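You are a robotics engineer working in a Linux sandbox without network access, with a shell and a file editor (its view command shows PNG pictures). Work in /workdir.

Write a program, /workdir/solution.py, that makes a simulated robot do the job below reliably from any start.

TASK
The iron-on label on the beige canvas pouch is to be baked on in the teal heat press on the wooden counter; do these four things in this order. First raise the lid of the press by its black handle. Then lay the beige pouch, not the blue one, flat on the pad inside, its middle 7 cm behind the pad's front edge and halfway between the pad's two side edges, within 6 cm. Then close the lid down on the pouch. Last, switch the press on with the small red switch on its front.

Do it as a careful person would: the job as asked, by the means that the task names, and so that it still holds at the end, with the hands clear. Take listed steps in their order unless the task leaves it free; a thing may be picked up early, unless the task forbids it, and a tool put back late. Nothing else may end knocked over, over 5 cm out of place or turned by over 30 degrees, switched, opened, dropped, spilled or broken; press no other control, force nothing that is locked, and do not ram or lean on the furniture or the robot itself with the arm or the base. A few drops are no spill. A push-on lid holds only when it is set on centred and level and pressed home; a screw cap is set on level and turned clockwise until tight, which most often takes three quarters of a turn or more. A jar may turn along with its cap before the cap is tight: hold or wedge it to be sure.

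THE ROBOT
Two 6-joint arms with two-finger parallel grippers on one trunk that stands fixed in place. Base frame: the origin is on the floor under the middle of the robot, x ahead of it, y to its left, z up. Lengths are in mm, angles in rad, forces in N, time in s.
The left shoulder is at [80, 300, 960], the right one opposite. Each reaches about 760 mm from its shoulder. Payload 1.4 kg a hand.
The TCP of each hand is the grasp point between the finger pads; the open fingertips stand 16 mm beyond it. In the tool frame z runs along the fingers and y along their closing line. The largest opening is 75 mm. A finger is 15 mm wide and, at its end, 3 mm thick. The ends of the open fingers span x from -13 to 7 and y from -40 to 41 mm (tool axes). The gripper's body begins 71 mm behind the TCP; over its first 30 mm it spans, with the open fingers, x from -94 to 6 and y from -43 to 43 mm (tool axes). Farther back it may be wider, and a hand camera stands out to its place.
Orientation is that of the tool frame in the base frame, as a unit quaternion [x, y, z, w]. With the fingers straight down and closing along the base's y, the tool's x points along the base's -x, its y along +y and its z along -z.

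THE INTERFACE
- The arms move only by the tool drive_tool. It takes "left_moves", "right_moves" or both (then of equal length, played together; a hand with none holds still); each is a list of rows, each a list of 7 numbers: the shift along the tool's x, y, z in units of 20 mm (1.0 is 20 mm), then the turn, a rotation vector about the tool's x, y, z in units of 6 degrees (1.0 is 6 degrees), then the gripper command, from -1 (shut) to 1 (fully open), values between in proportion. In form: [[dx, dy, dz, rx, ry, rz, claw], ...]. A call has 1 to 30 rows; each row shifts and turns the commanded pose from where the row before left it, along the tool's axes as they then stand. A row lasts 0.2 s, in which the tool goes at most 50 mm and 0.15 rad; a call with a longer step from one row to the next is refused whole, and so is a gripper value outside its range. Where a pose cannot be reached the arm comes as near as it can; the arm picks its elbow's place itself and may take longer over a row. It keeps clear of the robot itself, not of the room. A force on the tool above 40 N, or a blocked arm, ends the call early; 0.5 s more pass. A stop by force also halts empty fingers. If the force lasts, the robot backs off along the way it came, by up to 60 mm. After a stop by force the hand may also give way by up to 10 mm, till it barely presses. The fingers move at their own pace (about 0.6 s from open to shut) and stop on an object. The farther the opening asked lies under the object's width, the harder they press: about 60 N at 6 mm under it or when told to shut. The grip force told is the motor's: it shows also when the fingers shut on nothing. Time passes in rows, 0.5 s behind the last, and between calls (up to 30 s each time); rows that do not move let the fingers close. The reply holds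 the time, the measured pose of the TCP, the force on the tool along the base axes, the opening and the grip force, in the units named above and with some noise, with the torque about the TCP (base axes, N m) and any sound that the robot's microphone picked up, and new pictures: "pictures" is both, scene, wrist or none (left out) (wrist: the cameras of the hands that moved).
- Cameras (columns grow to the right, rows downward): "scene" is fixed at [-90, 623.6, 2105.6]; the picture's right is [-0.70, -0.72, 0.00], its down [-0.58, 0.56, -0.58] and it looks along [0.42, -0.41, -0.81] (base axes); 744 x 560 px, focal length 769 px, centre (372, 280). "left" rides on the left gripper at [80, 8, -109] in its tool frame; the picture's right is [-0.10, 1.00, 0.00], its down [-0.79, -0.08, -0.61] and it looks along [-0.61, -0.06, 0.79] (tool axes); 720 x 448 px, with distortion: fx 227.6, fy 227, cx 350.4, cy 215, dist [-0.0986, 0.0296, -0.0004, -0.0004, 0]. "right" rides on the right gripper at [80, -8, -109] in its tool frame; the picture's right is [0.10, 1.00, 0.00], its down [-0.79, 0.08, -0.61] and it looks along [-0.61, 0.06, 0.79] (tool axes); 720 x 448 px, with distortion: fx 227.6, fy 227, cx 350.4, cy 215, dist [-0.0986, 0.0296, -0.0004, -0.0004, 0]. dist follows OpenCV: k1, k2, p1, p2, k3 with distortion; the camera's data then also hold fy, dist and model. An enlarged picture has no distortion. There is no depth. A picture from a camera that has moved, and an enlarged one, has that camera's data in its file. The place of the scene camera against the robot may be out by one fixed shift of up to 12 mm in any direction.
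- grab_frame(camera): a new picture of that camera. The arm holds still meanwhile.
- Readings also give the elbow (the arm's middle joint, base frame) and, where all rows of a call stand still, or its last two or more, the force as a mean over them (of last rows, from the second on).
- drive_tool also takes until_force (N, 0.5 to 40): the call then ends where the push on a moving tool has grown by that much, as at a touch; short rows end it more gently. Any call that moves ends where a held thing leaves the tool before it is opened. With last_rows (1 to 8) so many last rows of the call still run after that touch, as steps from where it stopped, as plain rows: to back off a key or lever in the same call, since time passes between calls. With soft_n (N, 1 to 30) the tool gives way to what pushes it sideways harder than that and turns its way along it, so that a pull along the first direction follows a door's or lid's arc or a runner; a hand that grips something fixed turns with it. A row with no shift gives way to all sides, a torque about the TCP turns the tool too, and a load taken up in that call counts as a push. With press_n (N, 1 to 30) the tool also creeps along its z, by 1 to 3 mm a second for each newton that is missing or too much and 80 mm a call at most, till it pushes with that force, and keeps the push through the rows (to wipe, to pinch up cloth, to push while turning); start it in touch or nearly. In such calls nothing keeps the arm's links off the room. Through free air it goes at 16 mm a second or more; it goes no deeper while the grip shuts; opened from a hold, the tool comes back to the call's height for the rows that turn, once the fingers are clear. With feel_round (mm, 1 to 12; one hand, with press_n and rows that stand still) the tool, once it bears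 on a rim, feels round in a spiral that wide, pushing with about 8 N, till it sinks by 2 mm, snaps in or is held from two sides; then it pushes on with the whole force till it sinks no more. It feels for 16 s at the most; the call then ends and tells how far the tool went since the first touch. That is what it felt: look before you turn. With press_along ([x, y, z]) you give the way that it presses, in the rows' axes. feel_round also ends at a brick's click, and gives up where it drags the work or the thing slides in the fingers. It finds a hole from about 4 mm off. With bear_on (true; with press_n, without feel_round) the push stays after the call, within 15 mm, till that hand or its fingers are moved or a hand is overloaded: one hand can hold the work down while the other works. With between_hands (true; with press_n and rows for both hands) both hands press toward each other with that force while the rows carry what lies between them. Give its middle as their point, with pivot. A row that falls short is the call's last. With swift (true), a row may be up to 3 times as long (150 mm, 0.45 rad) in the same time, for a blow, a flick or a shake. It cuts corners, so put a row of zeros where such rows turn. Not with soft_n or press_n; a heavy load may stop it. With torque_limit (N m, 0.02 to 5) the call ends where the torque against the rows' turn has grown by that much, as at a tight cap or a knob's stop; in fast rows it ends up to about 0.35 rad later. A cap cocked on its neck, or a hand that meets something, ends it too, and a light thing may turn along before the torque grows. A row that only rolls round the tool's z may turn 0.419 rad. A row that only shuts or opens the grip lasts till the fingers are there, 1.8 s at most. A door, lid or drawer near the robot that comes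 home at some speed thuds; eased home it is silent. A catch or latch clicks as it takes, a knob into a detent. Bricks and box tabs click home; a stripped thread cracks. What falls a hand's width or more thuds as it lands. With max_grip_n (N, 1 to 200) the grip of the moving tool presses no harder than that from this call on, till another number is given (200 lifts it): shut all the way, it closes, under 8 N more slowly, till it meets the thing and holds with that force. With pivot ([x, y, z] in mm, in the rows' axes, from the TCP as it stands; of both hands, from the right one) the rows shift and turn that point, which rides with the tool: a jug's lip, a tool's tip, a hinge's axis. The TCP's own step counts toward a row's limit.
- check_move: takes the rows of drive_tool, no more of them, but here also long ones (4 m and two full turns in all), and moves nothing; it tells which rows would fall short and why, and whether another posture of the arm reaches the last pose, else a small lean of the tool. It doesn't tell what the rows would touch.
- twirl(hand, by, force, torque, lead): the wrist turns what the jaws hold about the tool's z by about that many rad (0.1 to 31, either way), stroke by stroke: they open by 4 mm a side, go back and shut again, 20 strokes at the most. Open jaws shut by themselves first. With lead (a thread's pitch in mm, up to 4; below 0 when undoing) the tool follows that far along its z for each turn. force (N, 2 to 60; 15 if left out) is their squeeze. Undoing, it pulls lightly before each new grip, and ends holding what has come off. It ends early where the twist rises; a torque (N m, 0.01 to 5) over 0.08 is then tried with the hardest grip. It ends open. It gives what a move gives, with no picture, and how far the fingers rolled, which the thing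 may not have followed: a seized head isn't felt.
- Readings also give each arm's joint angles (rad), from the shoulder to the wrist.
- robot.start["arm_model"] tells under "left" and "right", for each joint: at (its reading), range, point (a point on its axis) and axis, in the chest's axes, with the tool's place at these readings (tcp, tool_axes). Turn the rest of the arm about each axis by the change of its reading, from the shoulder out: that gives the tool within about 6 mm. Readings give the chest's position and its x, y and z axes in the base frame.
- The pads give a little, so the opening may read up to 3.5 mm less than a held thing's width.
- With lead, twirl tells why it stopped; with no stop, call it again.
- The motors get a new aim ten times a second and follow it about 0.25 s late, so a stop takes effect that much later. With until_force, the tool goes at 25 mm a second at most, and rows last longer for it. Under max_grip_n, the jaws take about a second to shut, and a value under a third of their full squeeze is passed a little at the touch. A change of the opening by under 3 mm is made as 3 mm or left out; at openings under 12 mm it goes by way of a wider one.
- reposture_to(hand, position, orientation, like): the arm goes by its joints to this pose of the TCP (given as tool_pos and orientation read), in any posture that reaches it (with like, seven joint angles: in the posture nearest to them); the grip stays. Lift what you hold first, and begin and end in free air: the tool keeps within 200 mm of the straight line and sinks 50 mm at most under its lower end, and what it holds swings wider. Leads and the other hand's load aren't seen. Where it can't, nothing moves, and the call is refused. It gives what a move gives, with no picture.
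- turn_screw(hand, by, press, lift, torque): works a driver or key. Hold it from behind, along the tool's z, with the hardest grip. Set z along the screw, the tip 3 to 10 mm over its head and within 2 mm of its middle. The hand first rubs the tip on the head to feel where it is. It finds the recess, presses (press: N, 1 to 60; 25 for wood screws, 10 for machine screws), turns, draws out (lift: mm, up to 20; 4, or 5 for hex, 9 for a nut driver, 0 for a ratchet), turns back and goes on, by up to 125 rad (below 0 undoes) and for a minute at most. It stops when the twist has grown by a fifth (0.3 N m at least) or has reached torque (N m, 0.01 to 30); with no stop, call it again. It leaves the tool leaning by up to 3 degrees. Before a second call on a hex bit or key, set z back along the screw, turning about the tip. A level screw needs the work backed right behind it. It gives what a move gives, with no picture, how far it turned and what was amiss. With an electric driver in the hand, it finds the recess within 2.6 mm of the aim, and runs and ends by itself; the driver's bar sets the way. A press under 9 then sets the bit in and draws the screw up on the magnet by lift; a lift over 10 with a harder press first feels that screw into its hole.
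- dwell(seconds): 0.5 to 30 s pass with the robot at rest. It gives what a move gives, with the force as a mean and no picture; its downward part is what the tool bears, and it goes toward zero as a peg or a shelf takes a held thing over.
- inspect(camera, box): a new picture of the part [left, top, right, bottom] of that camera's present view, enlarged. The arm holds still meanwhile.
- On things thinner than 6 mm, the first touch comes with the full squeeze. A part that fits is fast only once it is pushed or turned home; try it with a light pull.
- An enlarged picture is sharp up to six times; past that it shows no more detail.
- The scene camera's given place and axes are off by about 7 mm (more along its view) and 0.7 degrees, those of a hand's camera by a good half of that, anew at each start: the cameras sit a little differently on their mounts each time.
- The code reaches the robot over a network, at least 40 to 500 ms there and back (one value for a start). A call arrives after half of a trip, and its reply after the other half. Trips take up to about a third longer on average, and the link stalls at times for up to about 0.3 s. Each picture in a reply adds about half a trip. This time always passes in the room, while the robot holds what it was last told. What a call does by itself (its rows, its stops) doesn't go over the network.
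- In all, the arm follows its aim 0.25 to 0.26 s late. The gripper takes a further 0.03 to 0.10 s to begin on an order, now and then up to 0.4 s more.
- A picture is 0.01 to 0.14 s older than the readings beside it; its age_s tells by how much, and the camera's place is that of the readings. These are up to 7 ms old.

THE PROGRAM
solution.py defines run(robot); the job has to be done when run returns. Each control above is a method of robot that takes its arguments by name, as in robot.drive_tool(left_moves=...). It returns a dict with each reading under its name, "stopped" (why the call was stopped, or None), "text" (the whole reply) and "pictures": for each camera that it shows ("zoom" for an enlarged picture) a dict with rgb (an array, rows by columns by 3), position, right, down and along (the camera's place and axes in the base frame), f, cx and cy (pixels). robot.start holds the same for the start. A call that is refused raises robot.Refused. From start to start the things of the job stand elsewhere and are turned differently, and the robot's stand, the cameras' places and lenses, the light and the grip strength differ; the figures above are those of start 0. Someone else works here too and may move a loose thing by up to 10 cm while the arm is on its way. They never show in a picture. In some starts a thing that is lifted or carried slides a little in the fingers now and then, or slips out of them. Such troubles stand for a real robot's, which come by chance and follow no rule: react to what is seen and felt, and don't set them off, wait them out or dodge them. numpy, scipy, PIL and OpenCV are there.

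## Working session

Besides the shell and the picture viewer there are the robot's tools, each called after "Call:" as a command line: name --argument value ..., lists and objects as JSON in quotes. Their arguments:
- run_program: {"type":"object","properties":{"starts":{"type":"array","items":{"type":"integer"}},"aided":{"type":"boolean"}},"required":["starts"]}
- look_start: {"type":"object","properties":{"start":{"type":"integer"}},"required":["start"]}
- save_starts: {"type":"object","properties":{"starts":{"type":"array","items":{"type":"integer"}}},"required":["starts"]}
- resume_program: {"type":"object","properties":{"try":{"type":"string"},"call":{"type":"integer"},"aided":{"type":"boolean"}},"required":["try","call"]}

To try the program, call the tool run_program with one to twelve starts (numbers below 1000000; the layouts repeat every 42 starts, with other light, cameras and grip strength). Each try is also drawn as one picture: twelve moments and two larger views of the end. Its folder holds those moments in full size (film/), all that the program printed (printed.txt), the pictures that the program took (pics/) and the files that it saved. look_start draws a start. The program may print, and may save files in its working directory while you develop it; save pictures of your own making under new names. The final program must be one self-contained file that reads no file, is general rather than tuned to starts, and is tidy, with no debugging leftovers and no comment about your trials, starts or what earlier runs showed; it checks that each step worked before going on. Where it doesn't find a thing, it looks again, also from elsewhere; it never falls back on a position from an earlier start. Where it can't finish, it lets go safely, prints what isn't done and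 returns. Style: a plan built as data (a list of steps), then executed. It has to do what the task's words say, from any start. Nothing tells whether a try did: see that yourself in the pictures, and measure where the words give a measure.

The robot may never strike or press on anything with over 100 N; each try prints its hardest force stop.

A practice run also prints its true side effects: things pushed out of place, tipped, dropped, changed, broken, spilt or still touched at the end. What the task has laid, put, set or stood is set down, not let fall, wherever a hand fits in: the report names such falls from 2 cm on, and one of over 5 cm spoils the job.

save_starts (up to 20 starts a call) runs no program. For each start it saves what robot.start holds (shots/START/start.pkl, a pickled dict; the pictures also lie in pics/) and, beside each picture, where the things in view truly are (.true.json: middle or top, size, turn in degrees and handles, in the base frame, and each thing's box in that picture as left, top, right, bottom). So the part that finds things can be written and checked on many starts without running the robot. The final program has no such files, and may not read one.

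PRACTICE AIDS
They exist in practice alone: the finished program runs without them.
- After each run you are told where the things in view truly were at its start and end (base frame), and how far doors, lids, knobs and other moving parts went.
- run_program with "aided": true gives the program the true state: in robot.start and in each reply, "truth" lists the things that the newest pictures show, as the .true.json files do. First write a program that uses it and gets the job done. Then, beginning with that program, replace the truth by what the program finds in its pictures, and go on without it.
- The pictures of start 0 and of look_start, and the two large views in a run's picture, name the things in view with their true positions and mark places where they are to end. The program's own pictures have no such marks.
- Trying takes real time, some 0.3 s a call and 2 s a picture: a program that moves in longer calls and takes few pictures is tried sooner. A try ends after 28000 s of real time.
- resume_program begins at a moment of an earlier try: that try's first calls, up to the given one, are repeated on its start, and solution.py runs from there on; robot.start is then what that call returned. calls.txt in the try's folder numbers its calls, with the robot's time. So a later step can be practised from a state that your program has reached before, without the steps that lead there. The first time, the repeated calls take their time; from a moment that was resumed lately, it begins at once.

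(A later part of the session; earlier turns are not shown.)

View /workdir/runs/034_start202/film.png

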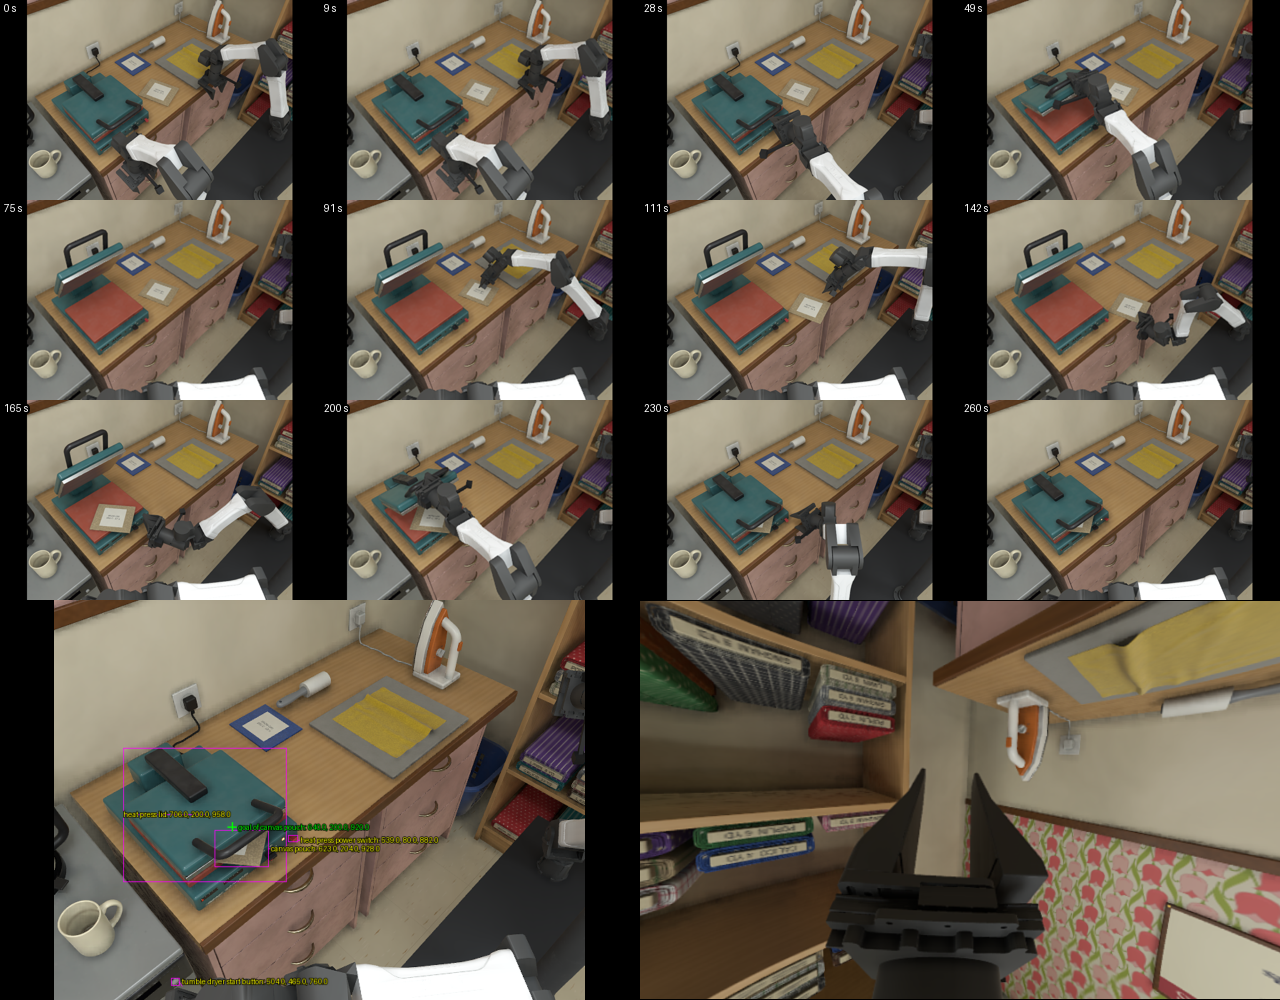

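Call:
run_program --starts '[421,423,425,431,433,435,439,442,444,446,448,451]'

```text
start 421: the program ran to its end; ended at 262 s after 127 calls; force stops 0; side effects: none; picture: runs/035_start421/film.png
truly, at the start (base frame, mm): heat press lid middle [706.0, 250.0, 957.0], turned to -0.0 degrees (shut 0.0, open 55.0); canvas pouch middle [624.0, -34.0, 853.0], turned -179.0 degrees; heat press power switch middle [539.0, 130.0, 874.0], turned to -0.0 degrees (shut 0.0, open 40.0); heat press heat dial middle [540.0, 200.0, 882.0], turned to 0.0 degrees (shut 0.0, open 180.0); creased cotton square middle [680.0, -410.0, 865.0], its own corners [[552.0, -285.0, 867.0], [551.0, -533.0, 864.0], [809.0, -532.0, 865.0], [810.0, -285.0, 864.0]], 99% lying open; wool pressing mat middle [680.0, -410.0, 856.0], turned -90.0 degrees; tumble dryer start button middle [504.0, 515.0, 760.0], slid to -0.0 (shut 0.0, open 2.0); tumble dryer power button middle [504.0, 620.0, 760.0], slid to -0.0 (shut 0.0, open 2.0); mug middle [650.0, 570.0, 897.0], turned -90.0 degrees
truly, at the end (base frame, mm): heat press lid middle [706.0, 250.0, 958.0], turned to 0.3 degrees (shut 0.0, open 55.0); canvas pouch middle [653.0, 247.0, 928.0], turned -159.0 degrees; heat press power switch middle [539.0, 130.0, 882.0], turned to 40.0 degrees (shut 0.0, open 40.0)
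truly, parts that move: heat press lid turns from 0 (shut) to 55 (open) degrees: -0 at the start, -0 to 52.3 on the way, 0.3 at the end; heat press power switch turns from 0 (shut) to 40 (open) degrees: -0 at the start, -0 to 40 on the way, 40 at the end; heat press heat dial turns from 0 (shut) to 180 (open) degrees: 0 at the start, 0 to 0 on the way, 0 at the end; tumble dryer start button slides from 0 (shut) to 2 (open) mm: -0 at the start, -0 to -0 on the way, -0 at the end; tumble dryer power button slides from 0 (shut) to 2 (open) mm: -0 at the start, -0 to -0 on the way, -0 at the end; pressing bench top left drawer slides from 0 (shut) to 353 (open) mm: 0 at the start, 0 to 0 on the way, 0 at the end; kettle switch turns from 0 (shut) to 14 (open) degrees: 0 at the start, 0 to 0 on the way, 0 at the end
all steps are done

start 423: the program ran to its end; ended at 289 s after 121 calls; force stops 0; side effects: none; picture: runs/035_start423/film.png
truly, at the start (base frame, mm): heat press lid middle [706.0, 300.0, 957.0], turned to -0.0 degrees (shut 0.0, open 55.0); canvas pouch middle [584.0, -6.0, 853.0], turned -84.0 degrees; heat press power switch middle [539.0, 180.0, 874.0], turned to -0.0 degrees (shut 0.0, open 40.0); heat press heat dial middle [540.0, 250.0, 882.0], turned to 0.0 degrees (shut 0.0, open 180.0); creased cotton square middle [680.0, -360.0, 865.0], its own corners [[552.0, -235.0, 867.0], [551.0, -483.0, 864.0], [809.0, -482.0, 865.0], [810.0, -235.0, 864.0]], 99% lying open; wool pressing mat middle [680.0, -360.0, 856.0], turned -90.0 degrees; tumble dryer start button middle [504.0, 565.0, 760.0], slid to -0.0 (shut 0.0, open 2.0); tumble dryer power button middle [504.0, 670.0, 760.0], slid to -0.0 (shut 0.0,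 open 2.0)
truly, at the end (base frame, mm): heat press lid middle [706.0, 300.0, 958.0], turned to 0.3 degrees (shut 0.0, open 55.0); canvas pouch middle [656.0, 299.0, 928.0], turned -25.0 degrees; heat press power switch middle [539.0, 180.0, 882.0], turned to 40.0 degrees (shut 0.0, open 40.0)
truly, parts that move: heat press lid turns from 0 (shut) to 55 (open) degrees: -0 at the start, -0 to 51.7 on the way, 0.3 at the end; heat press power switch turns from 0 (shut) to 40 (open) degrees: -0 at the start, -0 to 40 on the way, 40 at the end; heat press heat dial turns from 0 (shut) to 180 (open) degrees: 0 at the start, 0 to 0 on the way, 0 at the end; tumble dryer start button slides from 0 (shut) to 2 (open) mm: -0 at the start, -0 to -0 on the way, -0 at the end; tumble dryer power button slides from 0 (shut) to 2 (open) mm: -0 at the start, -0 to -0 on the way, -0 at the end; pressing bench top left drawer slides from 0 (shut) to 353 (open) mm: 0 at the start, 0 to 0 on the way, 0 at the end; kettle switch turns from 0 (shut) to 14 (open) degrees: 0 at the start, 0 to 0 on the way, 0 at the end
all steps are done

start 425: the program ran to its end; ended at 292 s after 127 calls; force stops 0; side effects: none; picture: runs/035_start425/film.png
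truly, at the start (base frame, mm): heat press lid middle [706.0, 200.0, 957.0], turned to -0.0 degrees (shut 0.0, open 55.0); canvas pouch middle [587.0, -100.0, 853.0], turned -108.0 degrees; heat press power switch middle [539.0, 80.0, 874.0], turned to -0.0 degrees (shut 0.0, open 40.0); heat press heat dial middle [540.0, 150.0, 882.0], turned to 0.0 degrees (shut 0.0, open 180.0); tumble dryer start button middle [504.0, 465.0, 760.0], slid to -0.0 (shut 0.0, open 2.0); creased cotton square middle [680.0, -460.0, 865.0], its own corners [[552.0, -335.0, 867.0], [551.0, -583.0, 864.0], [809.0, -582.0, 865.0], [810.0, -335.0, 864.0]], 99% lying open; wool pressing mat middle [680.0, -460.0, 856.0], turned -90.0 degrees; tumble dryer power button middle [504.0, 570.0, 760.0], slid to -0.0 (shut 0.0, open 2.0); mug middle [650.0, 520.0, 897.0], turned -90.0 degrees
truly, at the end (base frame, mm): heat press lid middle [706.0, 200.0, 958.0], turned to 0.3 degrees (shut 0.0, open 55.0); canvas pouch middle [664.0, 188.0, 928.0], turned -80.0 degrees; heat press power switch middle [539.0, 80.0, 882.0], turned to 40.0 degrees (shut 0.0, open 40.0)
truly, parts that move: heat press lid turns from 0 (shut) to 55 (open) degrees: -0 at the start, -0 to 51.3 on the way, 0.3 at the end; heat press power switch turns from 0 (shut) to 40 (open) degrees: -0 at the start, -0 to 40 on the way, 40 at the end; heat press heat dial turns from 0 (shut) to 180 (open) degrees: 0 at the start, 0 to 0 on the way, 0 at the end; tumble dryer start button slides from 0 (shut) to 2 (open) mm: -0 at the start, -0 to -0 on the way, -0 at the end; tumble dryer power button slides from 0 (shut) to 2 (open) mm: -0 at the start, -0 to -0 on the way, -0 at the end; pressing bench top left drawer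 slides from 0 (shut) to 353 (open) mm: 0 at the start, 0 to 0 on the way, 0 at the end; kettle switch turns from 0 (shut) to 14 (open) degrees: 0 at the start, 0 to 0 on the way, 0 at the end
lay the beige pouch on the pad: the pouch has been moved; looking again
all steps are done

start 431: the program ran to its end; ended at 268 s after 120 calls; force stops 0; side effects: none; picture: runs/035_start431/film.png
truly, at the start (base frame, mm): heat press lid middle [706.0, 200.0, 957.0], turned to -0.0 degrees (shut 0.0, open 55.0); canvas pouch middle [621.0, -115.0, 853.0], turned -4.0 degrees; heat press power switch middle [539.0, 80.0, 874.0], turned to -0.0 degrees (shut 0.0, open 40.0); heat press heat dial middle [540.0, 150.0, 882.0], turned to 0.0 degrees (shut 0.0, open 180.0); tumble dryer start button middle [504.0, 465.0, 760.0], slid to -0.0 (shut 0.0, open 2.0); creased cotton square middle [680.0, -460.0, 865.0], its own corners [[552.0, -335.0, 867.0], [551.0, -583.0, 864.0], [809.0, -582.0, 865.0], [810.0, -335.0, 864.0]], 99% lying open; wool pressing mat middle [680.0, -460.0, 856.0], turned -90.0 degrees; tumble dryer power button middle [504.0, 570.0, 760.0], slid to -0.0 (shut 0.0, open 2.0); mug middle [650.0, 520.0, 897.0], turned -90.0 degrees
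truly, at the end (base frame, mm): heat press lid middle [706.0, 200.0, 958.0], turned to 0.3 degrees (shut 0.0, open 55.0); canvas pouch middle [655.0, 200.0, 928.0], turned 15.0 degrees; heat press power switch middle [539.0, 80.0, 882.0], turned to 40.0 degrees (shut 0.0, open 40.0)
truly, parts that move: heat press lid turns from 0 (shut) to 55 (open) degrees: -0 at the start, -0 to 51.5 on the way, 0.3 at the end; heat press power switch turns from 0 (shut) to 40 (open) degrees: -0 at the start, -0 to 40 on the way, 40 at the end; heat press heat dial turns from 0 (shut) to 180 (open) degrees: 0 at the start, 0 to 0 on the way, 0 at the end; tumble dryer start button slides from 0 (shut) to 2 (open) mm: -0 at the start, -0 to -0 on the way, -0 at the end; tumble dryer power button slides from 0 (shut) to 2 (open) mm: -0 at the start, -0 to -0 on the way, -0 at the end; kettle switch turns from 0 (shut) to 14 (open) degrees: 0 at the start, 0 to 0 on the way, 0 at the end; pressing bench top left drawer slides from 0 (shut) to 353 (open) mm: 0 at the start, 0 to 0 on the way, 0 at the end; tumble dryer program dial turns from 0 (shut) to 315 (open) degrees: -0 at the start, -0 to -0 on the way, -0 at the end
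all steps are done

start 433: the program ran to its end; ended at 256 s after 121 calls; force stops 0; side effects: none; picture: runs/035_start433/film.png
truly, at the start (base frame, mm): heat press lid middle [706.0, 250.0, 957.0], turned to -0.0 degrees (shut 0.0, open 55.0); canvas pouch middle [586.0, -34.0, 853.0], turned -152.0 degrees; heat press power switch middle [539.0, 130.0, 874.0], turned to -0.0 degrees (shut 0.0, open 40.0); heat press heat dial middle [540.0, 200.0, 882.0], turned to 0.0 degrees (shut 0.0, open 180.0); creased cotton square middle [680.0, -410.0, 865.0], its own corners [[552.0, -285.0, 867.0], [551.0, -533.0, 864.0], [809.0, -532.0, 865.0], [810.0, -285.0, 864.0]], 99% lying open; wool pressing mat middle [680.0, -410.0, 856.0], turned -90.0 degrees; tumble dryer start button middle [504.0, 515.0, 760.0], slid to -0.0 (shut 0.0, open 2.0); tumble dryer power button middle [504.0, 620.0, 760.0], slid to -0.0 (shut 0.0, open 2.0); mug middle [650.0, 570.0, 897.0], turned -90.0 degrees
truly, at the end (base frame, mm): heat press lid middle [706.0, 250.0, 958.0], turned to 0.3 degrees (shut 0.0, open 55.0); canvas pouch middle [651.0, 249.0, 928.0], turned -121.0 degrees; heat press power switch middle [539.0, 130.0, 882.0], turned to 40.0 degrees (shut 0.0, open 40.0)
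truly, parts that move: heat press lid turns from 0 (shut) to 55 (open) degrees: -0 at the start, -0 to 51.7 on the way, 0.3 at the end; heat press power switch turns from 0 (shut) to 40 (open) degrees: -0 at the start, -0 to 40 on the way, 40 at the end; heat press heat dial turns from 0 (shut) to 180 (open) degrees: 0 at the start, 0 to 0 on the way, 0 at the end; tumble dryer start button slides from 0 (shut) to 2 (open) mm: -0 at the start, -0 to -0 on the way, -0 at the end; tumble dryer power button slides from 0 (shut) to 2 (open) mm: -0 at the start, -0 to -0 on the way, -0 at the end; kettle switch turns from 0 (shut) to 14 (open) degrees: 0 at the start, 0 to 0 on the way, 0 at the end; pressing bench top left drawer slides from 0 (shut) to 353 (open) mm: 0 at the start, 0 to 0 on the way, 0 at the end; tumble dryer program dial turns from 0 (shut) to 315 (open) degrees: -0 at the start, -0 to -0 on the way, -0 at the end
all steps are done

start 435: the program ran to its end; ended at 269 s after 118 calls; force stops 0; side effects: none; picture: runs/035_start435/film.png
truly, at the start (base frame, mm): heat press lid middle [706.0, 150.0, 957.0], turned to -0.0 degrees (shut 0.0, open 55.0); canvas pouch middle [646.0, -137.0, 853.0], turned 16.0 degrees; heat press power switch middle [539.0, 30.0, 874.0], turned to -0.0 degrees (shut 0.0, open 40.0); tumble dryer start button middle [504.0, 415.0, 760.0], slid to -0.0 (shut 0.0, open 2.0); heat press heat dial middle [540.0, 100.0, 882.0], turned to 0.0 degrees (shut 0.0, open 180.0); tumble dryer power button middle [504.0, 520.0, 760.0], slid to -0.0 (shut 0.0, open 2.0); mug middle [650.0, 470.0, 897.0], turned -90.0 degrees; creased cotton square middle [680.0, -510.0, 865.0], its own corners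 [[552.0, -385.0, 867.0], [551.0, -633.0, 864.0], [809.0, -632.0, 865.0], [810.0, -385.0, 864.0]], 99% lying open; wool pressing mat middle [680.0, -510.0, 856.0], turned -90.0 degrees; heat press middle [755.0, 150.0, 910.0], turned -90.0 degrees; tumble dryer program dial middle [496.0, 675.0, 776.0], turned to -0.0 degrees (shut 0.0, open 315.0)
truly, at the end (base frame, mm): heat press lid middle [706.0, 150.0, 958.0], turned to 0.3 degrees (shut 0.0, open 55.0); canvas pouch middle [635.0, 149.0, 928.0], turned 41.0 degrees; heat press power switch middle [539.0, 30.0, 882.0], turned to 40.0 degrees (shut 0.0, open 40.0)
truly, parts that move: heat press lid turns from 0 (shut) to 55 (open) degrees: -0 at the start, -0 to 49.6 on the way, 0.3 at the end; heat press power switch turns from 0 (shut) to 40 (open) degrees: -0 at the start, -0 to 40 on the way, 40 at the end; tumble dryer start button slides from 0 (shut) to 2 (open) mm: -0 at the start, -0 to -0 on the way, -0 at the end; heat press heat dial turns from 0 (shut) to 180 (open) degrees: 0 at the start, 0 to 0 on the way, 0 at the end; tumble dryer power button slides from 0 (shut) to 2 (open) mm: -0 at the start, -0 to -0 on the way, -0 at the end; tumble dryer program dial turns from 0 (shut) to 315 (open) degrees: -0 at the start, -0 to -0 on the way, -0 at the end; pressing bench top left drawer slides from 0 (shut) to 353 (open) mm: 0 at the start, 0 to 0 on the way, 0 at the end; kettle switch turns from 0 (shut) to 14 (open) degrees: 0 at the start, 0 to 0 on the way, 0 at the end
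all steps are done

start 439: the program ran to its end; ended at 260 s after 112 calls; force stops 0; side effects: none; picture: runs/035_start439/film.png
truly, at the start (base frame, mm): heat press lid middle [706.0, 200.0, 957.0], turned to -0.0 degrees (shut 0.0, open 55.0); canvas pouch middle [571.0, -112.0, 853.0], turned -75.0 degrees; heat press power switch middle [539.0, 80.0, 874.0], turned to -0.0 degrees (shut 0.0, open 40.0); heat press heat dial middle [540.0, 150.0, 882.0], turned to 0.0 degrees (shut 0.0, open 180.0); tumble dryer start button middle [504.0, 465.0, 760.0], slid to -0.0 (shut 0.0, open 2.0); creased cotton square middle [680.0, -460.0, 865.0], its own corners [[552.0, -335.0, 867.0], [551.0, -583.0, 864.0], [809.0, -582.0, 865.0], [810.0, -335.0, 864.0]], 99% lying open; wool pressing mat middle [680.0, -460.0, 856.0], turned -90.0 degrees; tumble dryer power button middle [504.0, 570.0, 760.0], slid to -0.0 (shut 0.0, open 2.0); mug middle [650.0, 520.0, 897.0], turned -90.0 degrees
truly, at the end (base frame, mm): heat press lid middle [706.0, 200.0, 958.0], turned to 0.3 degrees (shut 0.0, open 55.0); canvas pouch middle [643.0, 201.0, 928.0], turned -44.0 degrees; heat press power switch middle [539.0, 80.0, 882.0], turned to 40.0 degrees (shut 0.0, open 40.0); tumble dryer power button middle [504.0, 570.0, 760.0], slid to -0.0 (shut 0.0, open 2.0); mug middle [650.0, 520.0, 897.0], turned -90.0 degrees
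truly, parts that move: heat press lid turns from 0 (shut) to 55 (open) degrees: -0 at the start, -0 to 52.5 on the way, 0.3 at the end; heat press power switch turns from 0 (shut) to 40 (open) degrees: -0 at the start, -0 to 40 on the way, 40 at the end; heat press heat dial turns from 0 (shut) to 180 (open) degrees: 0 at the start, 0 to 0 on the way, 0 at the end; tumble dryer start button slides from 0 (shut) to 2 (open) mm: -0 at the start, -0 to -0 on the way, -0 at the end; tumble dryer power button slides from 0 (shut) to 2 (open) mm: -0 at the start, -0 to -0 on the way, -0 at the end; tumble dryer program dial turns from 0 (shut) to 315 (open) degrees: -0 at the start, -0 to -0 on the way, -0 at the end; pressing bench top left drawer slides from 0 (shut) to 353 (open) mm: 0 at the start, 0 to 0 on the way, 0 at the end; kettle switch turns from 0 (shut) to 14 (open) degrees: 0 at the start, 0 to 0 on the way, 0 at the end
all steps are done

start 442: the program ran to its end; ended at 269 s after 111 calls; force stops 0; side effects: none; picture: runs/035_start442/film.png
truly, at the start (base frame, mm): heat press lid middle [676.0, -323.0, 957.0], turned to -0.0 degrees (shut 0.0, open 55.0); canvas pouch middle [383.0, -448.0, 853.0], turned 152.0 degrees; heat press power switch middle [473.0, -289.0, 874.0], turned to -0.0 degrees (shut 0.0, open 40.0); heat press heat dial middle [523.0, -241.0, 882.0], turned to 0.0 degrees (shut 0.0, open 180.0); pressing bench top left drawer middle [610.0, -440.0, 650.0], slid to 0.0 (shut 0.0, open 353.0); heat press middle [711.0, -357.0, 910.0], turned -135.0 degrees
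truly, at the end (base frame, mm): heat press lid middle [676.0, -322.0, 958.0], turned to 0.3 degrees (shut 0.0, open 55.0); canvas pouch middle [624.0, -274.0, 928.0], turned 173.0 degrees; heat press pad top [672.0, -318.0, 925.0], turned -135.0 degrees; heat press power switch middle [473.0, -289.0, 882.0], turned to 40.0 degrees (shut 0.0, open 40.0); creased cotton square middle [191.0, -771.0, 865.0], its own corners [[188.0, -592.0, 867.0], [13.0, -767.0, 864.0], [196.0, -949.0, 865.0], [371.0, -774.0, 864.0]], 99% lying open; wool pressing mat middle [191.0, -771.0, 856.0], turned -135.0 degrees
truly, parts that move: heat press lid turns from 0 (shut) to 55 (open) degrees: -0 at the start, -0 to 51.6 on the way, 0.3 at the end; heat press power switch turns from 0 (shut) to 40 (open) degrees: -0 at the start, -0 to 40 on the way, 40 at the end; heat press heat dial turns from 0 (shut) to 180 (open) degrees: 0 at the start, 0 to 0 on the way, 0 at the end; pressing bench top left drawer slides from 0 (shut) to 353 (open) mm: 0 at the start, 0 to 0 on the way, 0 at the end
lay the beige pouch on the pad: the pouch has been moved; looking again
all steps are done

start 444: the program ran to its end; ended at 252 s after 102 calls; force stops 0; side effects: none; picture: runs/035_start444/film.png
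truly, at the start (base frame, mm): heat press lid middle [676.0, -323.0, 957.0], turned to -0.0 degrees (shut 0.0, open 55.0); canvas pouch middle [386.0, -443.0, 853.0], turned 121.0 degrees; heat press power switch middle [473.0, -289.0, 874.0], turned to -0.0 degrees (shut 0.0, open 40.0); heat press heat dial middle [523.0, -241.0, 882.0], turned to 0.0 degrees (shut 0.0, open 180.0); pressing bench top left drawer middle [610.0, -440.0, 650.0], slid to 0.0 (shut 0.0, open 353.0); heat press middle [711.0, -357.0, 910.0], turned -135.0 degrees
truly, at the end (base frame, mm): heat press lid middle [676.0, -322.0, 958.0], turned to 0.3 degrees (shut 0.0, open 55.0); canvas pouch middle [622.0, -269.0, 928.0], turned 151.0 degrees; heat press pad top [672.0, -318.0, 925.0], turned -135.0 degrees; heat press power switch middle [473.0, -289.0, 882.0], turned to 40.0 degrees (shut 0.0, open 40.0); creased cotton square middle [191.0, -771.0, 865.0], its own corners [[188.0, -592.0, 867.0], [13.0, -767.0, 864.0], [196.0, -949.0, 865.0], [371.0, -774.0, 864.0]], 99% lying open; wool pressing mat middle [191.0, -771.0, 856.0], turned -135.0 degrees
truly, parts that move: heat press lid turns from 0 (shut) to 55 (open) degrees: -0 at the start, -0 to 51.2 on the way, 0.3 at the end; heat press power switch turns from 0 (shut) to 40 (open) degrees: -0 at the start, -0 to 40 on the way, 40 at the end; heat press heat dial turns from 0 (shut) to 180 (open) degrees: 0 at the start, 0 to 0 on the way, 0 at the end; pressing bench top left drawer slides from 0 (shut) to 353 (open) mm: 0 at the start, 0 to 0 on the way, 0 at the end; tumble dryer start button slides from 0 (shut) to 2 (open) mm: -0 at the start, -0 to -0 on the way, -0 at the end; kettle switch turns from 0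 (shut) to 14 (open) degrees: 0 at the start, 0 to 0 on the way, 0 at the end
all steps are done

start 446: the program ran to its end; ended at 254 s after 106 calls; force stops 0; side effects: none; picture: runs/035_start446/film.png
truly, at the start (base frame, mm): heat press lid middle [676.0, -323.0, 957.0], turned to -0.0 degrees (shut 0.0, open 55.0); canvas pouch middle [416.0, -479.0, 853.0], turned 161.0 degrees; heat press power switch middle [473.0, -289.0, 874.0], turned to -0.0 degrees (shut 0.0, open 40.0); heat press heat dial middle [523.0, -241.0, 882.0], turned to 0.0 degrees (shut 0.0, open 180.0); pressing bench top left drawer middle [610.0, -440.0, 650.0], slid to 0.0 (shut 0.0, open 353.0); heat press middle [711.0, -357.0, 910.0], turned -135.0 degrees
truly, at the end (base frame, mm): heat press lid middle [676.0, -322.0, 958.0], turned to 0.3 degrees (shut 0.0, open 55.0); canvas pouch middle [622.0, -265.0, 928.0], turned -174.0 degrees; heat press pad top [672.0, -318.0, 925.0], turned -135.0 degrees; heat press power switch middle [473.0, -289.0, 882.0], turned to 40.0 degrees (shut 0.0, open 40.0); creased cotton square middle [191.0, -771.0, 865.0], its own corners [[188.0, -592.0, 867.0], [13.0, -767.0, 864.0], [196.0, -949.0, 865.0], [371.0, -774.0, 864.0]], 99% lying open; wool pressing mat middle [191.0, -771.0, 856.0], turned -135.0 degrees
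truly, parts that move: heat press lid turns from 0 (shut) to 55 (open) degrees: -0 at the start, -0 to 51.5 on the way, 0.3 at the end; heat press power switch turns from 0 (shut) to 40 (open) degrees: -0 at the start, -0 to 40 on the way, 40 at the end; heat press heat dial turns from 0 (shut) to 180 (open) degrees: 0 at the start, 0 to 0 on the way, 0 at the end; pressing bench top left drawer slides from 0 (shut) to 353 (open) mm: 0 at the start, 0 to 0 on the way, 0 at the end; kettle switch turns from 0 (shut) to 14 (open) degrees: 0 at the start, 0 to 0 on the way, 0 at the end
all steps are done

start 448: the program ran to its end; ended at 257 s after 115 calls; force stops 0; side effects: none; picture: runs/035_start448/film.png
truly, at the start (base frame, mm): heat press lid middle [706.0, 200.0, 957.0], turned to -0.0 degrees (shut 0.0, open 55.0); canvas pouch middle [652.0, -116.0, 853.0], turned -27.0 degrees; heat press power switch middle [539.0, 80.0, 874.0], turned to -0.0 degrees (shut 0.0, open 40.0); heat press heat dial middle [540.0, 150.0, 882.0], turned to 0.0 degrees (shut 0.0, open 180.0); tumble dryer start button middle [504.0, 465.0, 760.0], slid to -0.0 (shut 0.0, open 2.0); creased cotton square middle [680.0, -460.0, 865.0], its own corners [[552.0, -335.0, 867.0], [551.0, -583.0, 864.0], [809.0, -582.0, 865.0], [810.0, -335.0, 864.0]], 99% lying open; wool pressing mat middle [680.0, -460.0, 856.0], turned -90.0 degrees; tumble dryer power button middle [504.0, 570.0, 760.0], slid to -0.0 (shut 0.0, open 2.0); mug middle [650.0, 520.0, 897.0], turned -90.0 degrees
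truly, at the end (base frame, mm): heat press lid middle [706.0, 200.0, 958.0], turned to 0.2 degrees (shut 0.0, open 55.0); canvas pouch middle [628.0, 199.0, 928.0], turned -1.0 degrees; heat press power switch middle [539.0, 80.0, 882.0], turned to 40.0 degrees (shut 0.0, open 40.0); tumble dryer power button middle [504.0, 570.0, 760.0], slid to -0.0 (shut 0.0, open 2.0); tumble dryer start button middle [504.0, 465.0, 760.0], slid to -0.0 (shut 0.0, open 2.0); tumble dryer program dial middle [496.0, 725.0, 776.0], turned to -0.0 degrees (shut 0.0, open 315.0)
truly, parts that move: heat press lid turns from 0 (shut) to 55 (open) degrees: -0 at the start, -0 to 51.2 on the way, 0.2 at the end; heat press power switch turns from 0 (shut) to 40 (open) degrees: -0 at the start, -0 to 40 on the way, 40 at the end; heat press heat dial turns from 0 (shut) to 180 (open) degrees: 0 at the start, 0 to 0 on the way, 0 at the end; tumble dryer start button slides from 0 (shut) to 2 (open) mm: -0 at the start, -0 to -0 on the way, -0 at the end; tumble dryer power button slides from 0 (shut) to 2 (open) mm: -0 at the start, -0 to -0 on the way, -0 at the end; pressing bench top left drawer slides from 0 (shut) to 353 (open) mm: 0 at the start, 0 to 0 on the way, 0 at the end; kettle switch turns from 0 (shut) to 14 (open) degrees: 0 at the start, 0 to 0 on the way, 0 at the end; tumble dryer program dial turns from 0 (shut) to 315 (open) degrees: -0 at the start, -0 to -0 on the way, -0 at the end
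all steps are done

start 451: the program ran to its end; ended at 273 s after 113 calls; force stops 0; side effects: none; picture: runs/035_start451/film.png
truly, at the start (base frame, mm): heat press lid middle [706.0, 250.0, 957.0], turned to -0.0 degrees (shut 0.0, open 55.0); canvas pouch middle [598.0, -36.0, 853.0], turned 174.0 degrees; heat press power switch middle [539.0, 130.0, 874.0], turned to -0.0 degrees (shut 0.0, open 40.0); heat press heat dial middle [540.0, 200.0, 882.0], turned to 0.0 degrees (shut 0.0, open 180.0); creased cotton square middle [680.0, -410.0, 865.0], its own corners [[552.0, -285.0, 867.0], [551.0, -533.0, 864.0], [809.0, -532.0, 865.0], [810.0, -285.0, 864.0]], 99% lying open; wool pressing mat middle [680.0, -410.0, 856.0], turned -90.0 degrees; tumble dryer start button middle [504.0, 515.0, 760.0], slid to -0.0 (shut 0.0, open 2.0); tumble dryer power button middle [504.0, 620.0, 760.0], slid to -0.0 (shut 0.0, open 2.0); mug middle [650.0, 570.0, 897.0], turned -90.0 degrees
truly, at the end (base frame, mm): heat press lid middle [706.0, 250.0, 958.0], turned to 0.3 degrees (shut 0.0, open 55.0); canvas pouch middle [627.0, 251.0, 928.0], turned -165.0 degrees; heat press power switch middle [539.0, 130.0, 882.0], turned to 40.0 degrees (shut 0.0, open 40.0)
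truly, parts that move: heat press lid turns from 0 (shut) to 55 (open) degrees: -0 at the start, -0 to 51.8 on the way, 0.3 at the end; heat press power switch turns from 0 (shut) to 40 (open) degrees: -0 at the start, -0 to 40 on the way, 40 at the end; heat press heat dial turns from 0 (shut) to 180 (open) degrees: 0 at the start, 0 to 0 on the way, 0 at the end; tumble dryer start button slides from 0 (shut) to 2 (open) mm: -0 at the start, -0 to -0 on the way, -0 at the end; tumble dryer power button slides from 0 (shut) to 2 (open) mm: -0 at the start, -0 to -0 on the way, -0 at the end; pressing bench top left drawer slides from 0 (shut) to 353 (open) mm: 0 at the start, 0 to 0 on the way, 0 at the end; kettle switch turns from 0 (shut) to 14 (open) degrees: 0 at the start, 0 to 0 on the way, 0 at the end
all steps are done
```

```bash
cd /workdir && cmp solution.py dev/main_v5.py && echo same_as_tested && python3 -m py_compile solution.py && echo compiles && wc -l solution.py && grep -nE "truth|open\(|pickle|imwrite|\.save\(|np\.load" solution.py; ls runs | tail -30
```

```text
same_as_tested
compiles
1440 solution.py
1369:def lid_is_open(cell):
032_start75
033_start106
033_start116
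033_start58
033_start75
033_start87
034_start200
034_start201
034_start202
034_start203
034_start204
034_start205
034_start206
034_start207
034_start208
034_start209
034_start210
034_start218
035_start421
035_start423
035_start425
035_start431
035_start433
035_start435
035_start439
035_start442
035_start444
035_start446
035_start448
035_start451
```

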